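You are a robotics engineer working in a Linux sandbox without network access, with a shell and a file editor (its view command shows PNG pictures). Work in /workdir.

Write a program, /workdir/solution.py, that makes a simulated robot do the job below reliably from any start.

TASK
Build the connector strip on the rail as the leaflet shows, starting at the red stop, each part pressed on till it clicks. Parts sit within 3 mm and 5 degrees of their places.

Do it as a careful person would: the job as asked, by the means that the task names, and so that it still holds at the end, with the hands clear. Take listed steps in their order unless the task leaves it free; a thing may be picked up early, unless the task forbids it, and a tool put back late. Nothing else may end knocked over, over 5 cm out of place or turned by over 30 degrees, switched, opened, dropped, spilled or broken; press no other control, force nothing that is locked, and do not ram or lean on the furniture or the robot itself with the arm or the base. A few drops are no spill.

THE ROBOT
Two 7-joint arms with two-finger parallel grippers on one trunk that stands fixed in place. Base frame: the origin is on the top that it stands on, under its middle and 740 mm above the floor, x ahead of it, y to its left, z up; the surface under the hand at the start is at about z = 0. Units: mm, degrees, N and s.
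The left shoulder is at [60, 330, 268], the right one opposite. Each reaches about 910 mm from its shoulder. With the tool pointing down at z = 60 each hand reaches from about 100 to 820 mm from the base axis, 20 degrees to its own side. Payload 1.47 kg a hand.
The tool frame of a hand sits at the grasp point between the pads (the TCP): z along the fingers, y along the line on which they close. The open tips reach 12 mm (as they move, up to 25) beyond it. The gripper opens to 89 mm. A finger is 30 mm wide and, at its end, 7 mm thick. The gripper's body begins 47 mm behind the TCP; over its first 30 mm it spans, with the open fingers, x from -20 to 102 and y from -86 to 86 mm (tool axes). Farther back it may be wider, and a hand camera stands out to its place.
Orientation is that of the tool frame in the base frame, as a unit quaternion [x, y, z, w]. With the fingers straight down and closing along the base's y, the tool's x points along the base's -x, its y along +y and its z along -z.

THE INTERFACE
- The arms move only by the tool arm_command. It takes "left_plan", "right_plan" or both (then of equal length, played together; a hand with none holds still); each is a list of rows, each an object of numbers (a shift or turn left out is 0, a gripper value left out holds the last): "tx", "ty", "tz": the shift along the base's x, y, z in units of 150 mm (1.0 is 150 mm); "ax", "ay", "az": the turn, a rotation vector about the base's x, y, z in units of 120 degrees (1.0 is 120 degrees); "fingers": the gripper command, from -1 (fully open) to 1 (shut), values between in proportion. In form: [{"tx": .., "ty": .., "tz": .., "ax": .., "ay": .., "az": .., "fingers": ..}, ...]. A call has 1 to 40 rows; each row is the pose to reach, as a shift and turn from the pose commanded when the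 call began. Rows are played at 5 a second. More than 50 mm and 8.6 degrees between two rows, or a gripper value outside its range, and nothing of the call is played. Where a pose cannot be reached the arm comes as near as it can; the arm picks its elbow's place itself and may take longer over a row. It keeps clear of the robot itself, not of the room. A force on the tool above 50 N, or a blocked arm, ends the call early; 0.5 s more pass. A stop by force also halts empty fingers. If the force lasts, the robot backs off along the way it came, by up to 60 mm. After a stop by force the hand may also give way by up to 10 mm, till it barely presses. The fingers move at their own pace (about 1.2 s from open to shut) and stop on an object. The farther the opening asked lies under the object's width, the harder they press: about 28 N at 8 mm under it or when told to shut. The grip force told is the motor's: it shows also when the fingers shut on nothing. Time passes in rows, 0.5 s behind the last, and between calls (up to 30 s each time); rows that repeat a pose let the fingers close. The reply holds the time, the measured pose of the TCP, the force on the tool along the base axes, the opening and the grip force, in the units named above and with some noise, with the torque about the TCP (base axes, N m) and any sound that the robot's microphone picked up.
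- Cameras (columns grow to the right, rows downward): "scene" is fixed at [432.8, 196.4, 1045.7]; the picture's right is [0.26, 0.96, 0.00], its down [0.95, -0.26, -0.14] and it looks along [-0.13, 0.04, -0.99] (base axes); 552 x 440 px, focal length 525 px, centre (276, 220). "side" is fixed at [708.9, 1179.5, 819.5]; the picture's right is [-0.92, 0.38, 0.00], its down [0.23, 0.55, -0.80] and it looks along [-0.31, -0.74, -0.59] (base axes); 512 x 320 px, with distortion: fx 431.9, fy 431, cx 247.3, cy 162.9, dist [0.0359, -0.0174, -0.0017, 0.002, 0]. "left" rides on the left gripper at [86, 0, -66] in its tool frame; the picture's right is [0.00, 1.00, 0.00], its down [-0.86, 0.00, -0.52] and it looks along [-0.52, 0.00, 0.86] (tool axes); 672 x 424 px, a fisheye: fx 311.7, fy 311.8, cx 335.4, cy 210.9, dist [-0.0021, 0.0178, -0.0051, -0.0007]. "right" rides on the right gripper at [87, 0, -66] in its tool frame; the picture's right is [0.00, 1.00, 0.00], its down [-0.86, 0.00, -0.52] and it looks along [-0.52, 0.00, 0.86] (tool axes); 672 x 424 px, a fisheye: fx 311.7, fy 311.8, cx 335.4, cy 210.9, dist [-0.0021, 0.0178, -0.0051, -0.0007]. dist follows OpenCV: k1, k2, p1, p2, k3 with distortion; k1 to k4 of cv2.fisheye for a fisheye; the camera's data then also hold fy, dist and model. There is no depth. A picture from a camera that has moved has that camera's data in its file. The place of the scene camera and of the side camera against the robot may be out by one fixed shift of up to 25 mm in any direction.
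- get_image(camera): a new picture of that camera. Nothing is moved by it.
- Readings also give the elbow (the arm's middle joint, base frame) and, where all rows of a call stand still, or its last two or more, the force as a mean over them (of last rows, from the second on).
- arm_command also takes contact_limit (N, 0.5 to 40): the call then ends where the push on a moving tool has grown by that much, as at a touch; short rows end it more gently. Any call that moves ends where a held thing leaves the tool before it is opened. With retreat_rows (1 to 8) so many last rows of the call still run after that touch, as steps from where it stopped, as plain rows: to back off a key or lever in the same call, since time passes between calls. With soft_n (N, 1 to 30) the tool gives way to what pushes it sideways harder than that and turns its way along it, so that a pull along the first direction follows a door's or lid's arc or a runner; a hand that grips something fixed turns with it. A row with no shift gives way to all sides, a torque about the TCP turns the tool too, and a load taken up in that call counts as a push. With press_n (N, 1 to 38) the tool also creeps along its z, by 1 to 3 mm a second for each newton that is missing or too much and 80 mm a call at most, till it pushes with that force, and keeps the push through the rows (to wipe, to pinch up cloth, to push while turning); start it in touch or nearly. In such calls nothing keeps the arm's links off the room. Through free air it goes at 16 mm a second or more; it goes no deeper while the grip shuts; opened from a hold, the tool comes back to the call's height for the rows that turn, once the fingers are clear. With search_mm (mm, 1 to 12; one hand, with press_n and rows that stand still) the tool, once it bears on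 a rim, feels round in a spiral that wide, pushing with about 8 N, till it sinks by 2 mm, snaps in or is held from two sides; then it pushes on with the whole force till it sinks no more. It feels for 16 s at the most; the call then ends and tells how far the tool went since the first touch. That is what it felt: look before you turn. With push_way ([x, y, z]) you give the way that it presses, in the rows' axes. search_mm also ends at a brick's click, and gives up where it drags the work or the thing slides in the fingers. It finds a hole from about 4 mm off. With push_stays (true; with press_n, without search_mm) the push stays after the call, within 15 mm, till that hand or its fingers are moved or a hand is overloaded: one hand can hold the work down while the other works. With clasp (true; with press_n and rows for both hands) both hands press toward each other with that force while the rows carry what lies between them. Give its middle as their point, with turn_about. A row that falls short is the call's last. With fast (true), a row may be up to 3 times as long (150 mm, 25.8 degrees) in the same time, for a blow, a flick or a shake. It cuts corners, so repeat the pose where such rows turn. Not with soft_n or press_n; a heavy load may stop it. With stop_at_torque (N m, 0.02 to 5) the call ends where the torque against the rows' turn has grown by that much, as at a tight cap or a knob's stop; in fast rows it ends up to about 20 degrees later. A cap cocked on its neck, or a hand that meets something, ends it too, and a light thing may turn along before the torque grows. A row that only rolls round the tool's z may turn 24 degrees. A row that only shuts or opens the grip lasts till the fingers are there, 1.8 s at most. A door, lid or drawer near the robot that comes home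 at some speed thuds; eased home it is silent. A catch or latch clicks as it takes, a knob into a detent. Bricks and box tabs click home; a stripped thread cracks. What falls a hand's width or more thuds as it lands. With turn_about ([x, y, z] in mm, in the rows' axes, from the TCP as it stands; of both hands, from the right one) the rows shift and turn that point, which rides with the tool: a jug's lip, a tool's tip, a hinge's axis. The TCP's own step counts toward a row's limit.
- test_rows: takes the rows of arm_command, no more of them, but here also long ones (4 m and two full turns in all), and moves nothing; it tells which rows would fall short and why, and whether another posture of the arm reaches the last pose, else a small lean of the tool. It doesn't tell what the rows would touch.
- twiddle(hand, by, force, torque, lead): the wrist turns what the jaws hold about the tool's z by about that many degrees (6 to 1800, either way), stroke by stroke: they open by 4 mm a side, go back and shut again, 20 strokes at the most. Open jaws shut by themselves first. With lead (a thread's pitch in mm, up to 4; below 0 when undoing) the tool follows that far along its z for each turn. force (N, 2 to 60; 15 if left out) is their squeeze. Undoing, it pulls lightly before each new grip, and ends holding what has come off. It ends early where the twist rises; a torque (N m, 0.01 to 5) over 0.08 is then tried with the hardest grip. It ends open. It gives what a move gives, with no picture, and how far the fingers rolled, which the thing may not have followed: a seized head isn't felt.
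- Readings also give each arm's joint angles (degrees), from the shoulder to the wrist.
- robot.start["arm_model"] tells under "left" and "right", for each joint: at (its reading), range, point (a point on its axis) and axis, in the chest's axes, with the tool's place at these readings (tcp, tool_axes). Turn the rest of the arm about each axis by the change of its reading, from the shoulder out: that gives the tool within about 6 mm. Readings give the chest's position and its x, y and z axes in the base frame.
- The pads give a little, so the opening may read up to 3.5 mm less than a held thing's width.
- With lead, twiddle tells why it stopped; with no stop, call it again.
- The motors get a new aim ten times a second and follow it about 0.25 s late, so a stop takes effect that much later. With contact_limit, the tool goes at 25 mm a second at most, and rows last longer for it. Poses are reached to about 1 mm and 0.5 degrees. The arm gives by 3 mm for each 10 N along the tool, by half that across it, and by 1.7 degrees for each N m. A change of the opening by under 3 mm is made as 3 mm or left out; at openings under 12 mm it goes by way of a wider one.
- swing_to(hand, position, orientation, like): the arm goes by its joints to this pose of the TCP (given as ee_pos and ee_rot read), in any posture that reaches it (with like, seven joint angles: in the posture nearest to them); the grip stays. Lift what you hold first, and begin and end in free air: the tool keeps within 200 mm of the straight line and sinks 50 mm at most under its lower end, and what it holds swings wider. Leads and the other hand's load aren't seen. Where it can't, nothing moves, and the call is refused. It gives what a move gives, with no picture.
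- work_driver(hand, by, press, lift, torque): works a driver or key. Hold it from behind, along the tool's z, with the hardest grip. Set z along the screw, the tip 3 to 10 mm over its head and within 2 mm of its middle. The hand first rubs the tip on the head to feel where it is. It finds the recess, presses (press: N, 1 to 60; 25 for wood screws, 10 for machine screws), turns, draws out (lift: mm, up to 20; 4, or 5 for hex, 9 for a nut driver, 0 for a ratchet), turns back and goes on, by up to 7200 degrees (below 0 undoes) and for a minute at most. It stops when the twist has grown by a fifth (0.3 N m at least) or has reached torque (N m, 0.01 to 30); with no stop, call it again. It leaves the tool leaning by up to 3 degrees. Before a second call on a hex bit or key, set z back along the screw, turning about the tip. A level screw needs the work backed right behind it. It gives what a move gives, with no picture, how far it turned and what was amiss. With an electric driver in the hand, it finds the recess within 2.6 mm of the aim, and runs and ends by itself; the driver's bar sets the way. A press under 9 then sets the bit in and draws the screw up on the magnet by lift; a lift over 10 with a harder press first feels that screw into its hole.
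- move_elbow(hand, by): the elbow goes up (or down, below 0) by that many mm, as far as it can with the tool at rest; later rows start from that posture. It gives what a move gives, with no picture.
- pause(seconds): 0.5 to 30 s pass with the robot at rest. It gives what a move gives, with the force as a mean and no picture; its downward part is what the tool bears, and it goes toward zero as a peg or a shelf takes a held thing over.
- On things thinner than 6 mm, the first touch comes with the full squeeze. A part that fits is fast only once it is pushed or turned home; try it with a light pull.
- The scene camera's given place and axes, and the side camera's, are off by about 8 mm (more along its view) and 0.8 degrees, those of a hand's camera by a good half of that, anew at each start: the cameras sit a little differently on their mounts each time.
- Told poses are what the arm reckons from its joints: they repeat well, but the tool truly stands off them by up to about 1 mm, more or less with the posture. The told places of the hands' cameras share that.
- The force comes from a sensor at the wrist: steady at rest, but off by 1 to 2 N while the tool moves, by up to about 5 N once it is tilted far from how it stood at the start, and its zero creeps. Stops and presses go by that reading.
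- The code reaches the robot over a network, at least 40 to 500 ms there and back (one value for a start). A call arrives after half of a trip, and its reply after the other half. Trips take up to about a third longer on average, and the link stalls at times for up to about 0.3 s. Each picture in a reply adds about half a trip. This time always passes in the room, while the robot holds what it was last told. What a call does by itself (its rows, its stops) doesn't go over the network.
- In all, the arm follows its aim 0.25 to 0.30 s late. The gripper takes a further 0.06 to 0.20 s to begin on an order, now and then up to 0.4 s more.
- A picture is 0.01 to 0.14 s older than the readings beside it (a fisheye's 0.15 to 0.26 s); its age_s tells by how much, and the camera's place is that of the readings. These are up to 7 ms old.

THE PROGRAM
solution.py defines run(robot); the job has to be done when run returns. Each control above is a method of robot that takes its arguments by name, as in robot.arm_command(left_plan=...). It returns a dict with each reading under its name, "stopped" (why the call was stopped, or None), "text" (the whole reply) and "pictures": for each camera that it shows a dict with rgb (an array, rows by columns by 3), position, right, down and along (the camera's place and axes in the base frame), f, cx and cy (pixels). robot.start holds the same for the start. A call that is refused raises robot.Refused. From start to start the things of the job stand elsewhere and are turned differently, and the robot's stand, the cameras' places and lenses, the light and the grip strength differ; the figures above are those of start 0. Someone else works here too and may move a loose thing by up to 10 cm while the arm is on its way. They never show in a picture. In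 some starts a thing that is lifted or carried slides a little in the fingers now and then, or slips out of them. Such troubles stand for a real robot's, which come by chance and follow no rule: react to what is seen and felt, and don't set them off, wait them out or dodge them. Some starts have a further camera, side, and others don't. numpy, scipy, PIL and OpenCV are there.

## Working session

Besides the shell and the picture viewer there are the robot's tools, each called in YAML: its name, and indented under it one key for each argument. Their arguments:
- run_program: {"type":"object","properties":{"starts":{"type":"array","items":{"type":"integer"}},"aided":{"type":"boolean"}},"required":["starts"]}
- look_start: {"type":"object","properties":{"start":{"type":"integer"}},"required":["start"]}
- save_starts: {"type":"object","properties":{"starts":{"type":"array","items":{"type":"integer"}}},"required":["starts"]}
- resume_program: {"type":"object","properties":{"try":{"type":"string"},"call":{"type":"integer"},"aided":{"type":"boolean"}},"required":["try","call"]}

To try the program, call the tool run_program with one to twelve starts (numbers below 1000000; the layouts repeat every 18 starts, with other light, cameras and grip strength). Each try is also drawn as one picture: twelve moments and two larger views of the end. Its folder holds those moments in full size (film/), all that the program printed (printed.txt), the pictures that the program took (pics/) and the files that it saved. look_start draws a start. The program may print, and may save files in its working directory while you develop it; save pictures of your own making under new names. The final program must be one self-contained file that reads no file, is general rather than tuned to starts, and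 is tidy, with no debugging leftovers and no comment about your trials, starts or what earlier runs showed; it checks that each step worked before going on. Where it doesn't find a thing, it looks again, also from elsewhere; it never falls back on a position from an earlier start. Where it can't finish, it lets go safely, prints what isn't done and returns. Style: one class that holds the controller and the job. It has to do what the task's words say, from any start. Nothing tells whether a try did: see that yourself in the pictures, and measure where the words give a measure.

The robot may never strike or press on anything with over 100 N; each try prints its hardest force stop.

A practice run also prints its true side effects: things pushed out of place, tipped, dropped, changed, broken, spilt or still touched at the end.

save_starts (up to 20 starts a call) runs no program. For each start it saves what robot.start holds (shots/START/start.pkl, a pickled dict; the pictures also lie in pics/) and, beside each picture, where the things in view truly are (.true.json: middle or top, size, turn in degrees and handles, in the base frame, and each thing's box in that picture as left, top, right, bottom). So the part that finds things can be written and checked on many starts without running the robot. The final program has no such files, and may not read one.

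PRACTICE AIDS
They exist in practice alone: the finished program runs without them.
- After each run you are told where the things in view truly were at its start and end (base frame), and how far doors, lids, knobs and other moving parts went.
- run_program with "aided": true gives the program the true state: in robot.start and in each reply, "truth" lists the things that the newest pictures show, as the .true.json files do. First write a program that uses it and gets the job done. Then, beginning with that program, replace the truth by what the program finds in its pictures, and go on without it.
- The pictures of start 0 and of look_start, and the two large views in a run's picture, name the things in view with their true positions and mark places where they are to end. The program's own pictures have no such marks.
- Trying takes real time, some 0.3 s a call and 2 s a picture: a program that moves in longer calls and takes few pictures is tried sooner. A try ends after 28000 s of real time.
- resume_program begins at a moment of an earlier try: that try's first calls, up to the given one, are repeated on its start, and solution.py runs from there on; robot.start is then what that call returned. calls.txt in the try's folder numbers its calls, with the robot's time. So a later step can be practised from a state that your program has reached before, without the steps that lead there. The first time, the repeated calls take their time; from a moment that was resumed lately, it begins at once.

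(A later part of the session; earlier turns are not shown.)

```bash
cd /workdir; cat src/10_head.py src/25_grips.py
```

```text
"""Builds the connector strip of the leaflet on the mounting rail.

Lengths are in mm and poses are 4 x 4 matrices. The rail's frame has x along the rail, away
from the red stop, and z up from the bench. A part's frame has x across its width, y through
its thickness and z up from the tips of its feet or pins.
"""
import itertools
from types import SimpleNamespace as Record

import cv2
import numpy as np
from scipy.optimize import least_squares
from scipy.spatial.transform import Rotation

HANDS = ("left", "right")
FULL_OPENING = 88.8
UP = np.array([0.0, 0.0, 1.0])
HOVER = 75  # the hand comes to every grip from so far above it
GAPE = 12  # the fingers open so much wider than the part
SHORT_OF_SLOT = 6  # a part is let go so far above its rest in the holder
STIFFNESS = np.array([6.7, 6.7, 3.0])  # N for each mm that the upright tool gives
HARDEST_PRESS = 47  # N
PATIENCE = 24  # moves and setbacks for one step

# Balls round the right arm standing straight up: link, place from the shoulder, radius.
ARM_BALLS = np.array([
    (1, 0, 0, -60, 56), (1, 0, 0, 0, 60), (2, 0, 60, 0, 62), (2, 0, 60, 60, 60),
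    (2, 0, 48, 115, 58), (2, 0, 10, 160, 58), (3, 0, 0, 205, 55), (3, 22, 0, 252, 56),
    (3, 52, 5, 293, 58), (4, 52, -58, 293, 58), (4, 20, -58, 338, 56), (4, -18, -42, 385, 56),
    (4, -25, 0, 425, 50), (5, -25, 0, 475, 47), (5, -25, -18, 525, 48), (5, -25, -58, 575, 48),
    (5, -25, -62, 635, 52), (6, -25, 0, 635, 52), (6, -62, 0, 640, 50), (6, -101, 0, 640, 52),
    (6, -101, 0, 690, 48), (6, -101, 0, 730, 46)], float)
# Balls round the gripper's body and its camera, in the tool frame.
BODY_BALLS = np.array([
    (0, -20, -120, 43), (0, 20, -120, 43), (0, -32, -90, 32), (0, 0, -90, 34), (0, 32, -90, 32),
    (0, -43, -64, 23), (0, -14, -64, 23), (0, 14, -64, 23), (0, 43, -64, 23),
    (-14, -47, -54, 8), (-14, 47, -54, 8), (14, -47, -54, 8), (14, 47, -54, 8),
    (-49, -9, -86, 7.5), (-49, 9, -86, 7.5), (-35, 0, -104, 22),
    (88, 0, -70, 27), (66, 0, -98, 18), (46, 0, -122, 18)], float)
# Edges of a wide open finger that the hand's camera sees: both ends, and the way out of it.
FINGER_EDGES = np.array([((15, 46.4, 10.7), (15, 49, 10.7), (0, 0, 1)),
                         ((-11, 45.1, 12.1), (11, 45.1, 12.1), (0, -1, 0)),
                         ((-15, 44.7, 8), (-15, 44.7, -16), (0, -1, 0)),
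                         ((15, 51.9, 8), (15, 51.9, -4), (0, 1, 0))])
JOINT_ROOM = np.radians([[-166, 166], [-106, 108], [-150, 150], [10, 173], [-160, 160],
                         [-86, 166], [-159, 159]])
TUCKS = ((-45, 131), (-30, 112), (-10, 100), (10, 85))  # shoulder's lean and elbow's bend
JOINT_SWEEP = np.array([40, 40, 25, 30, 18, 18, 8])  # checks for each radian of a joint's turn


def mirrored(x0, x1, thickness, z0, z1):
    """Two boxes (x0, x1, y0, y1, z0, z1), one on each side of a part's middle."""
    half = thickness / 2
    return [(x0, x1, -half, half, z0, z1), (-x1, -x0, -half, half, z0, z1)]


def centred(width, thickness, z0, z1):
    """One box on a part's middle."""
    return [(-width / 2, width / 2, -thickness / 2, thickness / 2, z0, z1)]


def shape(colour, boxes, slot=None):
    """A kind of part; its first box is its body. Some have a slot in the holder: its middle
    along the holder, its length and width, and the part's turn and height in it."""
    boxes = np.array(boxes, float)
    return Record(colour=colour, boxes=boxes, slot=slot, width=2 * boxes[:, 1].max(),
                  thickness=2 * boxes[:, 3].max(), height=boxes[:, 5].max())


TERMINAL = centred(54, 15, 9, 34.3) + centred(34, 15, 34.3, 51) + mirrored(17.9, 27, 15, 0, 9)
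CLAMP = centred(50, 12, 9, 28) + centred(34, 12, 28, 44) + mirrored(17.9, 25, 12, 0, 9)
PARTITION = centred(56, 4, 9, 61) + mirrored(17.9, 28, 4, 0, 9)
LONG_BRIDGE = centred(42.8, 8, 12, 27) + centred(5, 3, 0, 12) + mirrored(12.9, 17.9, 3, 0, 12)
SHORT_BRIDGE = centred(27.4, 8, 12, 27) + mirrored(5.2, 10.2, 3, 0, 12)
TAG = centred(30, 11, 12, 30) + centred(3, 5, 0, 12)
SHAPES = {
    "end clamp": shape("black", CLAMP),
    "phase terminal": shape("pale", TERMINAL),
    "neutral terminal": shape("blue", TERMINAL),
    "earth terminal": shape("green", TERMINAL),
    "partition plate": shape("orange", PARTITION, (-85.8, 5.6, 57.6, -90, 3.5)),
    "red bridge": shape("red", LONG_BRIDGE, (-30.3, 37.4, 4.6, 0, 5.5)),
    "blue bridge": shape("blue", SHORT_BRIDGE, (36.3, 22, 4.6, 0, 5.5)),
    "marker tag": shape("pale", TAG, (88.8, 6.6, 4.6, -90, 5.2)),
    "tag's top": shape("pale", centred(30, 11, 29.8, 30)),  # all that shows of it on the holder
}

# The leaflet's steps: kind, middle along the rail, height of its lowest tips when it is home.
STEPS = [
    ("end clamp", -63.8, 19), ("phase terminal", -49.9, 19), ("phase terminal", -34.5, 19),
    ("phase terminal", -19.1, 19), ("partition plate", -9.2, 19),
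    ("neutral terminal", 0.7, 19), ("neutral terminal", 16.1, 19), ("earth terminal", 31.5, 19),
    ("earth terminal", 46.9, 19), ("end clamp", 60.8, 19), ("red bridge", -34.5, 58.4),
    ("blue bridge", 8.4, 58.4), ("marker tag", 60.8, 51.4)]

# The fixtures, as boxes in their own frames.
PLATE = (-110, 110, -45.8, 40.2, 0, 6)
RAIL = (-70, 92, -17.5, 17.5, 6, 26)
SCALE = (-82, 82, -45.8, -24, 0, 6.5)  # the white strip on the plate
STOP = (-85, -70, -22, 22, 6, 37)
PLATE_SCREWS = np.array([(x, y, 9.0) for x in (-100.2, 100.2) for y in (-35.3, 29.7)])
HOLDER = (-101, 101, -34.5, 34.5, 0, 17.5)
HOLDER_LUGS = (-114, 114, -9, 9, 0, 5)
SLOT_MOUTH = 16.3  # the height at which the holder's slots show dark
LEAFLET = (-214, 214, -4, 190, -150, 304)  # leaning back about its front edge
LEAFLET_LEAN = 28
# In the rail's frame: the bench top's edges, and the wall, the rack and the next bench.
BENCH = (-600, 590, -310, 490)
SURROUNDINGS = [(-3000, 3000, 470, 3000, 0, 2000), (-3000, -640, 40, 3000, 0, 2000),
                (610, 3000, 335, 3000, 0, 2000), (680, 3000, -300, 3000, 0, 280)]


def shift(x, y=0.0, z=0.0):
    pose = np.eye(4)
    pose[:3, 3] = x if np.ndim(x) else (x, y, z)
    return pose


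def turn(axis, degrees):
    """A turn about "x", "y", "z" or a unit vector."""
    axis = np.eye(3)["xyz".index(axis)] if isinstance(axis, str) else np.asarray(axis)
    pose = np.eye(4)
    pose[:3, :3] = rotations(axis, np.radians(degrees))
    return pose


def rotations(axis, angles):
    cross = np.array([[0, -axis[2], axis[1]], [axis[2], 0, -axis[0]], [-axis[1], axis[0], 0]])
    angles = np.asarray(angles)[..., None, None]
    return np.eye(3) + np.sin(angles) * cross + (1 - np.cos(angles)) * (cross @ cross)


def frame(x, z, origin=(0, 0, 0)):
    pose = shift(np.asarray(origin, float))
    pose[:3, :3] = np.column_stack([x, np.cross(z, x), z])
    return pose


def carry(pose, points):
    """Points of a frame, or of a stack of frames, in the frame that holds it."""
    points = np.asarray(points, float)
    moved = points @ np.swapaxes(pose[..., :3, :3], -1, -2)
    return moved + (pose[..., :3, 3] if pose.ndim == 2 else pose[..., None, :3, 3])


def difference(start, goal):
    """The shift and the rotation vector (degrees) from one pose to another."""
    rotation = Rotation.from_matrix(goal[:3, :3] @ start[:3, :3].T)
    return goal[:3, 3] - start[:3, 3], rotation.as_rotvec(degrees=True)


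def corners(boxes):
    boxes = np.reshape(boxes, (-1, 3, 2))
    picks = np.array(list(itertools.product((0, 1), repeat=3)))
    return boxes[:, np.arange(3), picks]


def solids(boxes, pose=np.eye(4), radius=0.0):
    """Rounded boxes as rows: the map into each box (12), its half sizes (3) and the radius."""
    boxes = np.reshape(boxes, (-1, 3, 2)).astype(float)
    maps = np.tile(np.linalg.inv(pose)[:3], (len(boxes), 1, 1))
    maps[:, :, 3] -= boxes.mean(2)
    return np.column_stack([maps.reshape(-1, 12), np.ptp(boxes, axis=2) / 2,
                            np.broadcast_to(radius, len(boxes))]).astype(np.float32)


NOTHING = solids(np.zeros((0, 6)))


def distance(points, things):
    """From each point to the nearest of the solids; below zero inside of one."""
    flat = points.reshape(-1, 3).astype(np.float32)
    result = np.empty(len(flat), np.float32)
    for at in range(0, len(flat), 4096):
        chunk = flat[at:at + 4096].T
        out = [np.abs(things[:, 4 * i:4 * i + 3] @ chunk + things[:, 4 * i + 3, None])
               - things[:, 12 + i, None] for i in range(3)]
        inside = np.minimum(np.maximum(np.maximum(out[0], out[1]), out[2]), 0)
        outside = np.sqrt(sum(np.maximum(side, 0) ** 2 for side in out))
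        result[at:at + 4096] = (outside + inside - things[:, 15, None]).min(0)
    return result.reshape(points.shape[:-1])


def tip_reach(opening):
    """How far the finger tips stand out beyond the TCP."""
    return np.sqrt(55.0 ** 2 - (opening / 2 - 9) ** 2) - 30


def finger_balls(opening):
    """Balls (x, y, z, radius) that fill both fingers, in the tool frame."""
    balls = [(x, 3.5, z, 3.5) for x in (-11.5, -4, 4, 11.5) for z in (-3.5, -10.5, -17.5)]
    balls += [(x, y, z, 0) for x in (-15, 0, 15) for y, z in ((0, 0), (7, 0), (0, -12), (9, -20))]
    balls += [(x, 8, z, 9) for x in (-7, 7) for z in (-30, -42)]
    balls += [(0, 16, -58, 18), (0, 24, -76, 19)]
    balls = np.array(balls, float) + (0, opening / 2, tip_reach(opening), 0)
    return np.vstack([balls, balls * (1, -1, 1, 1)])


def make_arm(model, chest, side):
    """An arm's joint axes, tool and balls with all joints at zero; side is 1 for the right."""
    points = np.array(model["point"], float) + chest
    axes = np.array(model["axis"], float)
    axes /= np.linalg.norm(axes, axis=1)[:, None]
    tool = shift(np.array(model["tcp"]) + chest)
    tool[:3, :3] = Rotation.from_matrix(np.transpose(model["tool_axes"])).as_matrix()
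    for joint, angle in enumerate(model["at"]):
        back = shift(points[joint]) @ turn(axes[joint], -angle) @ shift(-points[joint])
        points[joint + 1:] = carry(back, points[joint + 1:])
        axes[joint + 1:] = axes[joint + 1:] @ back[:3, :3].T
        tool = back @ tool
    return Record(points=points, axes=axes, tool=tool, shoulder=points[0],
                  balls=points[0] + ARM_BALLS[:, 1:4] * (1, side, 1))


def link_poses(arm, joints):
    """For rows of joint angles (radians): how each of the seven links has moved from zero."""
    joints = np.atleast_2d(joints)
    poses = np.tile(np.eye(4), (len(joints), 7, 1, 1))
    for joint in range(7):
        rotation = rotations(arm.axes[joint], joints[:, joint])
        poses[:, joint, :3, :3] = rotation
        poses[:, joint, :3, 3] = arm.points[joint] - rotation @ arm.points[joint]
        if joint:
            poses[:, joint] = poses[:, joint - 1] @ poses[:, joint]
    return poses


def tool_poses(arm, joints):
    return link_poses(arm, joints)[:, 6] @ arm.tool


def solve_joints(arm, goals, joints, weights=np.ones(7), rounds=14):
    """Least joint motion from the given rows to the goals, and whether each got there."""
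    joints = np.array(np.atleast_2d(joints))
    goals = np.broadcast_to(goals, (len(joints), 4, 4))
    reached, rows = np.zeros(len(joints), bool), np.arange(len(joints))
    for _ in range(rounds):
        links = link_poses(arm, joints[rows])
        tool, goal = links[:, 6] @ arm.tool, goals[rows]
        twist = np.cross(tool[:, :3, :3], goal[:, :3, :3], axis=-2).sum(-1) / 2
        error = np.hstack([(goal[:, :3, 3] - tool[:, :3, 3]) / 300, twist])
        size = np.linalg.norm(error, axis=1)
        reached[rows] = (size < 1e-3) & ((tool[:, :3, :3] * goal[:, :3, :3]).sum((1, 2)) > 2)
        rows, links, tool, error, size = (a[size > 2e-4] for a in (rows, links, tool, error, size))
        if not len(rows):
            break
        axes = np.einsum("njab,jb->nja", links[..., :3, :3], arm.axes)
        points = np.einsum("njab,jb->nja", links[..., :3, :3], arm.points) + links[..., :3, 3]
        levers = np.cross(axes, tool[:, None, :3, 3] - points) / 300
        columns = np.concatenate([levers, axes], 2) * weights[:, None]
        normal = np.swapaxes(columns, 1, 2) @ columns + 2e-4 * np.eye(6)
        error *= np.minimum(1, 0.35 / size)[:, None]
        joints[rows] += weights * (columns @ np.linalg.solve(normal, error[..., None]))[..., 0]
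    return joints, reached


def postures(arm, goals, swivels):
    """Joint rows that reach the goals, by swivel (third joint) and wrist side; and their goals."""
    index, swivel, wrist = (a.ravel() for a in np.meshgrid(
        np.arange(len(goals)), np.radians(swivels), (1, -1), indexing="ij"))
    goals, side = goals[index], arm.axes[0, 2]
    out = goals[:, :3, 3] - 246 * goals[:, :3, 2] - arm.shoulder
    level = np.maximum(np.hypot(out[:, 0], out[:, 1]) - 50 * np.abs(goals[:, 2, 2]), 60)
    span = np.clip(np.hypot(level, out[:, 2]), 130, 635)
    upper, fore = 297.7, 351.2
    joints = np.zeros((len(goals), 7))
    joints[:, 1] = (np.arctan2(level, out[:, 2]) - 0.177
                    - np.arccos((upper ** 2 + span ** 2 - fore ** 2) / (2 * upper * span)))
    joints[:, 2] = swivel
    joints[:, 3] = 0.4 + np.arccos((span ** 2 - upper ** 2 - fore ** 2) / (2 * upper * fore))
    centre = carry(link_poses(arm, joints)[:, 3], arm.points[5:6])[:, 0] - arm.shoulder
    joints[:, 0] = side * (np.arctan2(out[:, 1], out[:, 0]) - np.arctan2(centre[:, 1], centre[:, 0]))
    rest = np.swapaxes(link_poses(arm, joints)[:, 3, :3, :3], 1, 2) @ goals[:, :3, :3] @ arm.tool[:3, :3].T
    joints[:, 4] = side * np.arctan2(wrist * rest[:, 1, 2], wrist * rest[:, 0, 2])
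    joints[:, 5] = arm.axes[5, 1] * wrist * np.arccos(np.clip(rest[:, 2, 2], -1, 1))
    joints[:, 6] = side * np.arctan2(wrist * rest[:, 2, 1], -wrist * rest[:, 2, 0])
    keep = (np.linalg.norm(out, axis=1) < 740) & (joints[:, 5] > JOINT_ROOM[5, 0] - 0.4)
    joints, reached = solve_joints(arm, goals[keep], joints[keep], np.array([1, 1, 0, 1, 1, 1, 1.0]))
    joints = (joints + np.pi) % (2 * np.pi) - np.pi
    reached &= within_limits(joints)
    return joints[reached], index[keep][reached]


def within_limits(joints):
    return ((joints > JOINT_ROOM[:, 0]) & (joints < JOINT_ROOM[:, 1])).all(-1)


def faces_forward(arm, joints):
    """Whether the wrist is well ahead of the shoulder, the way that the first joint faces."""
    links = link_poses(arm, joints * (0, 1, 1, 1, 1, 1, 1))
    ahead, aside, _ = (carry(links[:, 4], arm.points[5:6])[:, 0] - arm.shoulder).T
    return (ahead > 100) & (np.abs(aside) < 1.5 * ahead) & (joints[:, 1] > -0.8)


def seating_grips(kind):
    """The upright grips with which a part is pressed home, with the camera on either side.
    The fingers keep off the neighbour, which is toward the part's -y, or a bridge's -x."""
    form = SHAPES[kind]
    beside = (0, 16.6 - form.thickness / 2)
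    if "bridge" in kind:
        across, width, spot = (1, 0, 0), form.thickness, (max(0, 17.5 - form.width / 2), 0, 15.5)
    elif kind == "partition plate":
        across, width, spot = (0, 1, 0), form.width, (0, 0, 42)
    elif kind == "marker tag":
        across, width, spot = (0, 1, 0), form.width, (*beside, 15.5)
    else:
        across, width, spot = (0, 1, 0), 2 * form.boxes[1, 1], (*beside, form.boxes[1, 4] + 1.3)
    return [Record(tool=frame(side * np.array(across), -UP, spot) @ shift(0, 0, -tip_reach(width)),
                   width=width, cost=0.0) for side in (1, -1)]


def handling_grips(kind):
    """Grips on a part's edges that keep the fingers just off the bench when it lies on its -y
    face. Those that lean toward its head also let it be stood up."""
    form = SHAPES[kind]
    body, half = form.boxes[0], form.thickness / 2
    pinned = form.slot is not None and kind != "partition plate"
    low = 0 if pinned else body[4]
    choices = [(turn("x", -lean) @ frame((0, side, 0), -UP), 0, form.width, lean)
               for lean in (20, 25, 30, 45, 60, 75, 90, 105, 120, 135) for side in (1, -1)]
    choices += [(turn("z", tilt) @ frame((side, 0, 0), (0, -1, 0)), 2, form.height - low, 90 - abs(tilt))
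                for tilt in (0, 15, -15, 30, -30, 45, -45) for side in (1, -1)]
    grips = []
    for (tool, axis, width, lean), lift in itertools.product(choices, (0, 3)):
        pad = carry(tool, patch(0, 22, -15, 15, 0, 1)[:, [1, 2, 0]] + (0, 0, tip_reach(width) - 22))
        place = np.array([0, min(1.6, 0.6 * half) + lift - half - pad[:, 1].min(), 0])
        touching = pad[pad[:, 1] + place[1] < half]
        if not len(touching):
            continue
        place[0] = -touching[:, 0].mean()
        place[2] = (body[4:].mean() - touching[:, 2].mean() if axis == 0 else (form.height + low) / 2)
        if axis == 0 and lean <= 60:
            place[2] = max(place[2], (8 if pinned else 14 if form.slot else 2.5) - pad[:, 2].min())
        area = (touching[:, 2] + place[2] < body[5]).sum() if axis == 0 else len(touching)
        if area > min(25, form.thickness * 2):
            stands = axis == 0 and lean < 90 and not lift and tool[1, 0] > 0
            grips.append(Record(tool=shift(place) @ tool, width=width, stands=stands,
                                cost=0.3 * lift + (axis == 2) * 1.0 + 20 / area))
    return grips


def rescue_grips(kind, pose):
    """Grips across any two faces of a part, however it lies, that come down on it steeply."""
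    boxes, down, grips = SHAPES[kind].boxes.reshape(-1, 3, 2), -pose[2, :3], []
    for axis in np.flatnonzero(np.abs(down) < 0.7):
        across = np.eye(3)[axis]
        plane = np.delete(np.eye(3), axis, 0)
        faces = [patch(*np.delete(box, axis, 0).ravel(), 0, 1.5)[:, :2] @ plane for box in boxes]
        ends = np.repeat(boxes[:, axis], [len(face) for face in faces], 0)
        plumb = down * (1 - across) / np.linalg.norm(down * (1 - across))
        for lean, side in itertools.product((0, 20, -20, 40, -40, 55, -55), (1, -1)):
            way = carry(turn(across, lean), plumb)
            tool = frame(np.cross(side * across, way), way)
            x, _, z = (np.vstack(faces) @ tool[:3, :3]).T
            for aside, depth in itertools.product(x.mean() + np.array([0, 9, -9, 18, -18]), (3, 6, 10, 15, 21)):
                beside = np.abs(x - aside) < 15
                if not beside.any():
                    continue
                tips = z[beside].min() + depth
                touched = ends[beside & (z < tips)]
                low, high = touched.min(), touched.max()
                area = min((touched[:, 0] == low).sum(), (touched[:, 1] == high).sum())
                if area >= 8:
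                    grip = shift(across * (low + high) / 2) @ tool @ shift(aside, 0, tips - tip_reach(high - low))
                    grips.append(Record(tool=grip, width=high - low, cost=40 / area + abs(lean) / 30 + (axis == 1)))
    return grips
```

```bash
cd /workdir; cat src/20_vision.py | head -290
```

```text
# Colours as (log red/green, log blue/green). Neutral is split by brightness into pale and black.
TINTS = {"mat": (-1.05, -0.25), "pale": (0, 0), "blue": (-1.0, 0.6), "green": (-0.85, -1.2),
         "yellow": (0.1, -1.4), "orange": (0.7, -1.6), "copper": (0.65, -0.65), "red": (1.4, 0)}
COLOURS = list(TINTS) + ["black", "hidden"]
HIDDEN = COLOURS.index("hidden")
# What else shows on a part beside its own colour: pins, labels, shade.
ALSO = {"black": [], "pale": [], "blue": ["copper", "orange", "yellow"], "green": ["yellow"],
        "orange": ["copper", "yellow"], "red": ["copper", "orange", "yellow"]}


def make_view(picture, mount=np.eye(4)):
    """A picture with its camera, and for each pixel how much it looks like each colour."""
    told = shift(np.array(picture["position"], float))
    told[:3, :3] = Rotation.from_matrix(
        np.column_stack([picture["right"], picture["down"], picture["along"]])).as_matrix()
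    rgb = np.asarray(picture["rgb"])[..., :3].astype(np.float32)
    logs = np.log(cv2.GaussianBlur(rgb, (0, 0), 0.6) + 8)
    warm, cold = logs[..., 0] - logs[..., 1], logs[..., 2] - logs[..., 1]
    gaps = np.array([(warm - a) ** 2 + (cold - b) ** 2 for a, b in TINTS.values()])
    shares = np.exp(np.maximum((gaps.min(0) - gaps) * 4, -30))
    shares /= shares.sum(0)
    mat = shares[0] > 0.9
    level = np.percentile(logs[..., 1][mat], 60) if mat.sum() > 500 else 4.7
    dark = 1 / (1 + np.exp((logs[..., 1] - level + 0.55) * 10))
    shares = np.concatenate([shares, (shares[1] * dark)[None]])
    shares[1] *= 1 - dark
    return Record(told=told, pose=told @ mount, rgb=rgb, shares=shares,
                  labels=shares.argmax(0).astype(np.uint8),
                  focal=np.array([picture["f"], picture.get("fy", picture["f"])], float),
                  centre=np.array([picture["cx"], picture["cy"]], float),
                  dist=np.r_[picture.get("dist", []), np.zeros(5)],
                  fisheye=picture.get("model") == "fisheye", screens=NOTHING)


def project(view, points, pose=None):
    """Pixels of points in the base frame; far outside the picture for those behind the lens."""
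    pose = view.pose if pose is None else pose
    local = (points - pose[:3, 3]) @ pose[:3, :3]
    k, side = view.dist, np.hypot(local[..., 0], local[..., 1]) + 1e-9
    angle = np.arctan2(side, local[..., 2])
    if view.fisheye:
        square = angle ** 2
        radius = angle * (1 + square * (k[0] + square * (k[1] + square * (k[2] + square * k[3]))))
    else:
        radius = np.tan(np.minimum(angle, 0.8))
        radius = radius * (1 + radius ** 2 * (k[0] + radius ** 2 * k[1]))
    radius = np.where(angle < (1.4 if view.fisheye else 0.8), radius, 5.0)
    return view.centre + view.focal * local[..., :2] * (radius / side)[..., None]


def rays(view, pixels):
    """Unit directions in the base frame through pixels."""
    plane = (np.asarray(pixels, float) - view.centre) / view.focal
    seen, k = np.linalg.norm(plane, axis=-1) + 1e-9, view.dist
    true = seen
    for _ in range(3):
        square = true ** 2
        true = seen / (1 + square * (k[0] + square * (k[1] + view.fisheye * square * (k[2] + square * k[3]))))
    angle = true if view.fisheye else np.arctan(true)
    local = np.concatenate([plane * (np.sin(angle) / seen)[..., None], np.cos(angle)[..., None]], -1)
    return local @ view.pose[:3, :3].T


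def on_level(view, pixels, height):
    """Where the rays through pixels come down to a height."""
    ways = rays(view, pixels)
    return view.pose[:3, 3] + ways * ((height - view.pose[2, 3]) / np.minimum(ways[..., 2], -0.02))[..., None]


def in_picture(view, pixels, border=2):
    inside = ((pixels > border) & (pixels < np.array(view.labels.shape[::-1]) - 1 - border)).all(-1)
    return inside & (np.linalg.norm((pixels - view.centre) / view.focal, axis=-1) < 1.02)


def labels_at(view, points):
    pixels = project(view, points)
    inside = in_picture(view, pixels)
    pixels = np.rint(pixels * inside[..., None]).astype(int)
    return np.where(inside, view.labels[pixels[..., 1], pixels[..., 0]], HIDDEN)


def sample(image, pixels):
    pixels = pixels.astype(np.float32)
    return cv2.remap(image, pixels[..., 0], pixels[..., 1], cv2.INTER_LINEAR,
                     borderMode=cv2.BORDER_REPLICATE)


def blocked(eye, points, things, margin=0.0):
    """Whether the line from the eye to each point passes through one of the solids."""
    ways = (np.reshape(points, (-1, 3)) - eye).T.astype(np.float32)
    hit = np.zeros(ways.shape[1], bool)
    for thing in things:
        into, half, radius = thing[:12].reshape(3, 4), thing[12:15, None], thing[15]
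        index = np.flatnonzero(~hit)
        start = (into[:, :3] @ eye + into[:, 3]).astype(np.float32)[:, None]
        way = into[:, :3] @ ways[:, index] + 1e-9
        middle, span = -start / way, (half + radius + margin) / np.abs(way)
        enter, leave = np.maximum((middle - span).max(0), 0), np.minimum((middle + span).min(0), 1)
        inside = enter < leave
        index, way, at = index[inside], way[:, inside], (enter + leave)[inside] / 2
        if radius:
            for _ in range(3):
                core = np.clip(start + way * at, -half, half)
                at = np.clip(((core - start) * way).sum(0) / (way * way).sum(0), 0, 1)
            index = index[np.linalg.norm(start + way * at - core, axis=0) < radius + margin]
        hit[index] = True
    return hit.reshape(np.shape(points)[:-1])


def hide(view, things, colours=None, margin=0.0, unless=NOTHING):
    """Marks what shows the solids instead of the bench as hidden, in these colours or in all."""
    chosen = [COLOURS.index(name) for name in colours or COLOURS[1:-1]]
    rows, columns = np.nonzero(np.isin(view.labels, chosen))
    points = on_level(view, np.column_stack([columns, rows]), 0)
    hit = blocked(view.pose[:3, 3], points, things, margin) & ~blocked(view.pose[:3, 3], points, unless)
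    view.labels[rows[hit], columns[hit]] = HIDDEN


def discount(view, things, weights, least, colour):
    """Counts a fixture's own pale tone as another colour. What stands out from that tone, by a
    weighted sum of the logarithms of red, green and blue, is left pale."""
    pale, other = COLOURS.index("pale"), COLOURS.index(colour)
    pixels = np.argwhere(np.isin(view.labels, (pale, COLOURS.index("black"))))[:, ::-1]
    columns, rows = pixels[blocked(view.pose[:3, 3], on_level(view, pixels, 0), things, 2)].T
    if len(rows) > 300:
        tones = np.log(cv2.GaussianBlur(view.rgb, (0, 0), 1.0)[rows, columns] + 8) @ weights
        own = np.clip(1.25 - 0.75 * (tones - np.percentile(tones, 35)) / least, 0, 1)
        view.shares[[[other], [pale]], rows, columns] += np.outer((1, -1), own * view.shares[pale, rows, columns])
        view.labels[rows, columns] = view.shares[:, rows, columns].argmax(0)


def patch(x0, x1, y0, y1, z, spacing):
    """Points spread over a level rectangle."""
    xs, ys = (np.linspace(a, b, int((b - a) / spacing) + 1 + (b > a)) for a, b in ((x0, x1), (y0, y1)))
    return np.array([(x, y, z) for x in xs for y in ys], float)


def rim(x0, x1, y0, y1, z, out, spacing):
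    """Points along a level rectangle's edge, by out outside of it."""
    sides = [(x0, x1, y0 - out, y0 - out), (x0, x1, y1 + out, y1 + out),
             (x0 - out, x0 - out, y0, y1), (x1 + out, x1 + out, y0, y1)]
    return np.vstack([patch(*side, z, spacing) for side in sides])


def looks_of_fixtures():
    """For each fixture: groups of points on and round it, and the colours that they show."""
    neutral, face = ("pale", "black"), turn("x", 90 - LEAFLET_LEAN)
    print_colours = [name for name in COLOURS[1:-1]]
    return {
        "rail": [(rim(*PLATE[:4], 6, -3, 30), neutral), (rim(*PLATE[:4], 0, 6, 30), ("mat",)),
                 (patch(-82, -73, -16, 16, 37, 12), ("red",)),
                 (patch(-70, 70, -38, -38, 6, 20), ("pale",)),
                 (patch(-60, 85, 33, 33, 6, 20), ("black",))],
        "holder": [(rim(*HOLDER[:4], 17, -3, 25), ("pale", "orange")),
                   (rim(*HOLDER[:4], 8, 12, 25), ("mat",)),
                   (patch(-70, 90, -20, 20, 17, 20), ("pale",))],
        "leaflet": [(carry(face, patch(-190, 190, 25, 280, 0, 65)), print_colours),
                    (carry(face, patch(-200, 200, 7, 7, 0, 30)), ("pale",)),
                    (carry(face, patch(-203, 203, 10, 120, 0, 28)[np.r_[:5, -5:0]]), ("pale",)),
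                    (patch(-200, 200, -8, -8, 0, 30), ("mat",)),
                    (carry(face, patch(-220, 220, 5, 45, 0, 12)[np.r_[:5, -5:0]]), ("mat",))]}


def locate(views, groups, around, spread, random):
    """The level pose near a guess at which a fixture's points best show their colours, and
    the share of them that do. The spread is in x, y and degrees of the guess's frame."""
    points = np.vstack([group for group, _ in groups])
    table = np.vstack([np.tile([(name in colours) - 0.7 * (name not in colours) for name in COLOURS],
                               (len(group), 1)) / len(group) / len(groups) for group, colours in groups])
    table[:, HIDDEN] = 0

    def poses(rows):
        stack = np.tile(np.eye(4), (len(rows), 1, 1))
        stack[:, :3, :3], stack[:, :2, 3] = rotations(UP, np.radians(rows[:, 2])), rows[:, :2]
        return around @ stack

    def scores(rows):
        total = seen = 0
        for view in views:
            labels = labels_at(view, carry(poses(rows), points))
            total = total + table[np.arange(len(points)), labels]
            seen = seen + (labels != HIDDEN)
        return (total / np.maximum(seen, 1)).sum(1)

    rows = random.uniform(-1, 1, (int(np.clip(np.prod(spread) / 1200, 1500, 40000)), 3)) * spread
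    for size in (14, 9, 6, 4, 2.5, 1.5, 1):
        marks = np.concatenate([scores(rows[at:at + 2000]) for at in range(0, len(rows), 2000)])
        best = rows[np.argsort(-marks)[:int(8 + size * 6)]]
        rows = np.vstack([best, np.repeat(best, 14, 0)
                          + random.normal(0, size, (14 * len(best), 3)) * (1, 1, 0.5)])
    return poses(np.median(best, 0)[None])[0], marks.max()


MARK_PITCH = 0.25


def mark_grid(half_x, half_y):
    """Points of a level plane round its origin, as fine as marks are sought."""
    xs, ys = (np.arange(-count, count + 1) * MARK_PITCH
              for count in np.rint(np.array([half_x, half_y]) / MARK_PITCH))
    return np.stack([*np.meshgrid(xs, ys), np.zeros((len(ys), len(xs)))], -1)


def screw_mark():
    radius = np.linalg.norm(mark_grid(7, 7), axis=-1)
    return (radius < 4.5) - 0.4 * (radius < 1.6)


def slot_mark(length, width):
    return -1.0 * (np.abs(mark_grid(length / 2 + 4, width / 2 + 4)) < (length / 2, width / 2, 1)).all(-1)


def find_mark(view, pose, mark, within):
    """The point of a plane, near its origin, at which a pattern of light and dark shows; or None."""
    half = np.array(mark.shape[::-1]) // 2
    grid = carry(pose, mark_grid(*(half * MARK_PITCH + within)))
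    if not in_picture(view, project(view, pose[:3, 3]), 14):
        return None
    match = cv2.matchTemplate(sample(view.rgb[..., 0], project(view, grid)),
                              cv2.GaussianBlur(mark.astype(np.float32), (0, 0), 2), cv2.TM_CCOEFF_NORMED)
    row, column = np.unravel_index(match.argmax(), match.shape)
    if match.max() < 0.7 or min(row, column) == 0 or max(row, column) == len(match) - 1:
        return None
    fine = [(a - c) / (a - 2 * b + c) / 2
            for a, b, c in (match[row, column - 1:column + 2], match[row - 1:row + 2, column])]
    return grid[row + half[1], column + half[0]] + pose[:3, :2] @ fine * MARK_PITCH


def find_slots(view, holder):
    """The holder's exact pose from its empty slots, or None."""
    for pose in (holder, holder @ turn("z", 180)):
        slots = [SHAPES[kind].slot for kind in ("red bridge", "blue bridge", "marker tag")]
        found = [(along, find_mark(view, pose @ shift(along, 0, SLOT_MOUTH), slot_mark(length, width), 12))
                 for along, length, width, *_ in slots]
        found = [(along, point) for along, point in found if point is not None]
        if len(found) >= 2:
            alongs, points = map(np.array, zip(*found))
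            way = np.polyfit(alongs, points, 1)[0]
            if abs(np.linalg.norm(way) - 1) < 0.025:
                way /= np.linalg.norm(way)
                return frame(way, UP, points.mean(0) - way * alongs.mean() - UP * SLOT_MOUTH)
    return None


def nudge(values):
    """The pose of a small shift (mm) and turn (degrees)."""
    pose = shift(np.asarray(values[:3], float))
    pose[:3, :3] = Rotation.from_rotvec(values[3:], degrees=True).as_matrix()
    return pose


def find_fingers(views, tool, mount):
    """Points on the outline of the open fingers, at the last view's tool pose; the pixels at
    which they show, dark in every view; and the outline's normals there."""
    view, steps = views[-1], np.arange(-9, 12, 0.25)
    image = np.max([other.rgb.sum(2) for other in views], 0).astype(np.float32)
    found = []
    for first, last, out in np.vstack([FINGER_EDGES, FINGER_EDGES * (1, -1, 1)]):
        points = np.linspace(first, last, 4)
        pixels, outer = project(view, carry(tool, [points, points + out]), view.told @ mount)
        normals = np.gradient(pixels, axis=0)[:, ::-1] * (1, -1)
        normals *= (np.sign(((outer - pixels) * normals).sum(1)) / np.linalg.norm(normals, axis=1))[:, None]
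        profiles = sample(image, pixels[:, None] + steps[:, None] * normals[:, None])
        for point, pixel, normal, profile in zip(carry(tool, points), pixels, normals, profiles):
            at = np.convolve(np.diff(np.log(profile + 60)), np.ones(5), "same").argmax()
            near = np.s_[max(at - 7, 0):at + 8]
            rises = np.maximum(np.diff(profile)[near], 1e-6)
            found.append((point, pixel + normal * (rises @ (steps[:-1][near] + 0.125)) / rises.sum(), normal))
    return map(np.array, zip(*found))


def adjust_mount(views, tool, rail, random):
    """The camera's offset on its mount and the rail's pose that fit the plate's screws and the
    fingers in all views; also the number of screws that were used and their mean miss in pixels."""
    guesses = [locate([view], looks_of_fixtures()["rail"], rail, (25, 25, 5), random)[0] for view in views]
    values, fingers = np.zeros(10), None

    def poses(values):
        return nudge(values[:6]), rail @ nudge(np.r_[values[6:9], 0, 0, values[9]])

    def misses(values):
        mount, plate = poses(values)
        screws = carry(plate, PLATE_SCREWS)
        rows = [project(view, screws[at], view.told @ mount) - pixel for view, at, pixel in seen]
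        if fingers:
            points, pixels, normals = fingers
            rows.append(((project(views[-1], points, views[-1].told @ mount) - pixels) * normals).sum(1))
        return np.concatenate(rows + [values[:6] / (20, 20, 20, 4, 4, 4), [plate[2, 3]]])
```

```bash
cd /workdir; cat src/20_vision.py | tail -n +291
```

```text
    for within in (9, 3):
        seen = [(view, at, find_mark(view, guess @ shift(screw), screw_mark(), within))
                for view, guess in zip(views, guesses) for at, screw in enumerate(PLATE_SCREWS)]
        seen = [(view, at, project(view, point)) for view, at, point in seen if point is not None]
        if len(seen) < 10:
            return np.eye(4), rail, 0, 0.0
        values = least_squares(misses, values, loss="cauchy").x
        guesses = [view.pose @ np.linalg.inv(view.told @ poses(values)[0]) @ poses(values)[1] for view in views]
    for loss in ("soft_l1", "cauchy"):
        fingers = list(find_fingers(views, tool, poses(values)[0]))
        result = least_squares(misses, values, loss=loss)
        values = result.x
    errors = np.linalg.norm(result.fun[:2 * len(seen)].reshape(-1, 2), axis=1)
    return *poses(values), (errors < 3).sum(), np.minimum(errors, 3).mean()


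def edge_points(boxes):
    """Points along the boxes' edges, and the normals of the two faces that meet there."""
    rows = []
    for box in np.reshape(boxes, (-1, 3, 2)):
        for along, first_end, second_end in itertools.product(range(3), (0, 1), (0, 1)):
            first, second = (along + 1) % 3, (along + 2) % 3
            low, high = box[along]
            for at in np.linspace(low + 1, high - 1, int((high - low) / 2)):
                row = np.zeros((3, 3))
                row[0, [along, first, second]] = at, box[first, first_end], box[second, second_end]
                row[1, first], row[2, second] = 2 * first_end - 1, 2 * second_end - 1
                rows.append(row)
    return np.swapaxes(rows, 0, 1)


EDGES = {kind: edge_points(form.boxes) for kind, form in SHAPES.items()}


def outline(view, kind, pose):
    """Points of the part on its outline in this view, and the outward normals in the picture."""
    points, first, second = EDGES[kind]
    eye = carry(np.linalg.inv(pose), view.pose[:3, 3])
    toward = eye - points
    edge = ((toward * first).sum(1) > 0) != ((toward * second).sum(1) > 0)
    points, toward, along = points[edge], toward[edge], np.cross(first, second)[edge]
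    out = np.cross(along, toward)
    out *= (np.sign((out * (first + second)[edge]).sum(1)) / np.linalg.norm(out, axis=1))[:, None]
    keep = ~blocked(eye, eye + 2 * (points + 0.8 * out - eye), solids(SHAPES[kind].boxes))
    pixels = project(view, carry(pose, points))
    keep &= in_picture(view, pixels, 4)
    keep &= ~blocked(view.pose[:3, 3], carry(pose, points + 0.8 * out), view.screens)
    tangents = (project(view, carry(pose, points + along)) - pixels)[:, ::-1] * (1, -1)
    outward = ((project(view, carry(pose, points + out)) - pixels) * tangents).sum(1)
    normals = tangents * (np.sign(outward) / (np.linalg.norm(tangents, axis=1) + 1e-9))[:, None]
    return points[keep], normals[keep]


def own_colours(kind):
    colour = SHAPES[kind].colour
    return [COLOURS.index(name) for name in [colour] + ALSO[colour]]


def likeness(view, kind):
    """A picture that falls off across the outline of a part of this kind."""
    light = np.log(cv2.GaussianBlur(view.rgb[..., 1], (0, 0), 0.6) + 20)
    if SHAPES[kind].colour == "black":
        return -1.5 * light
    own = 0.7 * view.shares[own_colours(kind)].sum(0) + 0.5 * (1 - view.shares[0])
    return 0.5 * own + 2.5 * light if kind == "tag's top" else own


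def fit(views, kind, pose, freedom, axes=np.eye(4), reach=6.0):
    """Moves a part's outline onto the edges of its colour. The freedom says how far it may be
    off along and about the given axes (mm, degrees), the reach how far edges are sought (mm).
    Returns the pose and the share of the outline that lies on an edge."""
    pivot = frame(axes[:3, 0], axes[:3, 2], carry(pose, (0, 0, SHAPES[kind].height / 2)))
    within = np.linalg.inv(pivot) @ pose
    images = [likeness(view, kind) for view in views]
    values, support = np.zeros(7), 0.0
    prior = np.diag(1 / np.maximum(np.r_[freedom, 0.5], 1e-3) ** 2)
    for window in reach * np.array([1, 1, 0.7, 0.5, 0.35, 0.25, 0.2, 0.2]):
        poses = [pivot @ nudge(values[:6] + 0.1 * step) @ within for step in np.eye(7)[:, :6]]
        slopes, misses, weights = [], [], []
        for view, image in zip(views, images):
            points, normals = outline(view, kind, poses[6])
            if len(points) < 8:
                continue
            pixels = project(view, carry(np.array(poses), points))
            scale = view.focal[0] / np.linalg.norm(pivot[:3, 3] - view.pose[:3, 3])
            limit = max(2.0, window * scale)
            steps = np.arange(-np.ceil(limit) - 2, np.ceil(limit) + 2.1, 0.5)
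            profile = sample(image, pixels[6][:, None] + steps[:, None] * normals[:, None])
            drops = sum(profile[:, 4 - at:-4 - at] - np.roll(profile, -at, 1)[:, 4:-4]
                        for at in (1, 2, 3, 4)) / 4
            best = (drops * np.exp(-0.5 * (steps[4:-4] / limit) ** 2)).argmax(1)
            near = best[:, None] + np.arange(9)
            falls = np.maximum(-np.diff(np.take_along_axis(profile, near, 1)), 0) + 1e-6
            misses.append((falls * (steps[near[:, :-1]] + 0.25)).sum(1) / falls.sum(1) - values[6])
            slopes.append(np.column_stack([((pixels[:6] - pixels[6]) * normals).sum(2).T / 0.1,
                                           np.ones(len(points))]))
            strong = np.clip(drops[np.arange(len(best)), best] * 2.5 - 0.5, 0, 1)
            weights.append(strong / (1 + (misses[-1] / (0.4 * limit)) ** 2) ** 2)
        if not slopes:
            return pose, 0.0
        slopes, misses, weights = np.vstack(slopes), np.hstack(misses), np.hstack(weights)
        support = np.mean((weights > 0.15) & (np.abs(misses) < 1.2))
        weighted = slopes.T * weights * 0.5
        values += np.linalg.solve(weighted @ slopes + prior, weighted @ misses - prior @ values)
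    return pivot @ nudge(values[:6]) @ within, support


def fit_resting(views, kind, pose):
    """Fits a part as it can slide and turn on what it rests on."""
    if kind == "marker tag" and pose[2, 2] > 0.99:
        return max((fit(views, "tag's top", pose @ shift(0, off), (3, 3, 0, 0, 0, 4), reach=3)
                    for off in (0, -1.5, 1.5)), key=lambda result: result[1])
    return fit(views, kind, pose, (5, 5, 0, 0, 0, 8))


def silhouette(view, kind, pose, origin=(0, 0), size=None):
    """The part's mask in the picture, or in a window of it."""
    mask = np.zeros(size or view.labels.shape, np.uint8)
    for pixels in project(view, carry(pose, corners(SHAPES[kind].boxes))):
        cv2.fillConvexPoly(mask, cv2.convexHull(np.rint((pixels - origin) * 8).astype(np.int32)),
                           1, shift=3)
    return mask > 0


def resting_poses(kind):
    """How a part can lie or stand on the bench, with its middle over the origin: flat first."""
    form = SHAPES[kind]
    turns = [turn("x", 90), turn("y", 90), turn("x", 180)]
    turns += [np.eye(4)] * (form.slot is None)
    poses = []
    for pose in turns:
        points = carry(pose, corners(form.boxes).reshape(-1, 3))
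        middle = (points.min(0) + points.max(0)) / 2
        poses.append(shift(-middle[0], -middle[1], -points[:, 2].min()) @ pose)
    return poses


def loose_part(kind, pose, mark=1.0, reach=0.0):
    """A part that is not home yet: how well it was seen, and from how far unless its pose is sure."""
    return Record(kind=kind, pose=pose, mark=mark, reach=reach or 150.0, inspected=not reach, vetted=False)


def middle_of(part):
    return carry(part.pose, (0, 0, SHAPES[part.kind].height / 2))


def come_to_rest(kind, pose):
    """A measured pose, made square with the bench if it nearly is, and not sunk into it."""
    middle, up = shift(carry(pose, (0, 0, SHAPES[kind].height / 2))), pose[2, :3]
    face = np.abs(up).argmax()
    if abs(up[face]) > 0.998:
        tilt = np.degrees(np.cross(pose[:3, face] * np.sign(up[face]), UP))
        pose = middle @ nudge(np.r_[0, 0, 0, tilt]) @ np.linalg.inv(middle) @ pose
    lowest = carry(pose, corners(SHAPES[kind].boxes))[..., 2].min()
    return shift(0, 0, -lowest * (lowest < 2)) @ pose


def window_on(view, blob, margin):
    """The part of a view round a blob of pixels."""
    rows, columns = np.nonzero(blob)
    origin = np.maximum([columns.min() - margin, rows.min() - margin], 0)
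    box = np.s_[origin[1]:rows.max() + margin, origin[0]:columns.max() + margin]
    return Record(view=view, origin=origin, blob=blob[box], shown=view.labels[box] != HIDDEN,
                  centre=np.array([columns.mean(), rows.mean()]))


def overlap(window, kind, pose):
    """How well a part at this pose covers the window's blob, from 0 to 1."""
    mask = silhouette(window.view, kind, pose, window.origin, window.blob.shape)
    common, shown = np.count_nonzero(mask & window.blob), np.count_nonzero(mask & window.shown)
    return common / (np.count_nonzero(window.blob) - common + 0.7 * shown + 0.3 * np.count_nonzero(mask))


def match_blob(window, kinds):
    """The kind and resting pose that best explain a blob, with a mark from 0 to 1."""
    view, guesses = window.view, []
    for kind in kinds:
        for way, rest in enumerate(resting_poses(kind)):
            spot = on_level(view, window.centre, carry(rest, (0, 0, SHAPES[kind].height / 2))[2])
            for yaw in range(0, 180 if way > 1 else 360, 15):
                pose = shift(*spot[:2]) @ turn("z", yaw) @ rest
                mask = silhouette(view, kind, pose, window.origin, window.blob.shape) & window.shown
                if mask.any():
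                    centre = np.argwhere(mask).mean(0)[::-1] + window.origin
                    pose = shift(spot - on_level(view, centre, spot[2])) @ pose
                    guesses.append((overlap(window, kind, pose) - 0.03 * (way > 0), way, kind, pose))
    results = []
    for _, way, kind, pose in sorted(guesses, key=lambda guess: -guess[0])[:6]:
        pose, support = fit([view], kind, pose, (8, 8, 0, 0, 0, 15))
        mark = 0.65 * overlap(window, kind, pose) + 0.35 * support - 0.03 * (way > 0)
        results.append(Record(kind=kind, pose=pose, mark=mark))
    return max(results, key=lambda part: part.mark, default=None)


def meeting_point(windows):
    """The point nearest to the lines of sight through the blobs' centres."""
    ways = np.array([rays(window.view, window.centre) for window in windows])
    across = np.eye(3) - ways[:, :, None] * ways[:, None]
    eyes = np.array([window.view.pose[:3, 3] for window in windows])
    return np.linalg.lstsq(across.sum(0), np.einsum("nab,nb->a", across, eyes), rcond=None)[0]


def match_windows(windows, kinds, guesses, random):
    """The kind and pose, however it leans, that best explain a blob seen from several sides."""
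    def covering(kind, pose):
        return Record(kind=kind, pose=pose, mark=np.mean([overlap(each, kind, pose) for each in windows]))

    centre = meeting_point(windows)
    turns = Rotation.from_quat(random.normal(size=(800, 4))).as_rotvec(degrees=True)
    tumbled = [covering(kind, nudge(np.r_[centre, angles]) @ shift(0, 0, -SHAPES[kind].height / 2))
               for kind in kinds for angles in turns]
    results = [covering(guess.kind, guess.pose) for guess in guesses]
    for part in results + sorted(tumbled, key=lambda part: -part.mark)[:10]:
        for size in np.geomspace(5, 1, 70):
            middle = shift(middle_of(part))
            moved = middle @ nudge(random.normal(0, size, 6) * (1, 1, 1, 2.5, 2.5, 2.5)) @ np.linalg.inv(middle)
            part = max(part, covering(part.kind, moved @ part.pose), key=lambda part: part.mark)
        results.append(part)
    views = [window.view for window in windows]
    for part in results:
        pose, support = fit(views, part.kind, part.pose, (5, 5, 5, 12, 12, 12), reach=4)
        part.pose, part.mark = pose, 0.6 * covering(part.kind, pose).mark + 0.4 * support
    return max(results, key=lambda part: part.mark)
```

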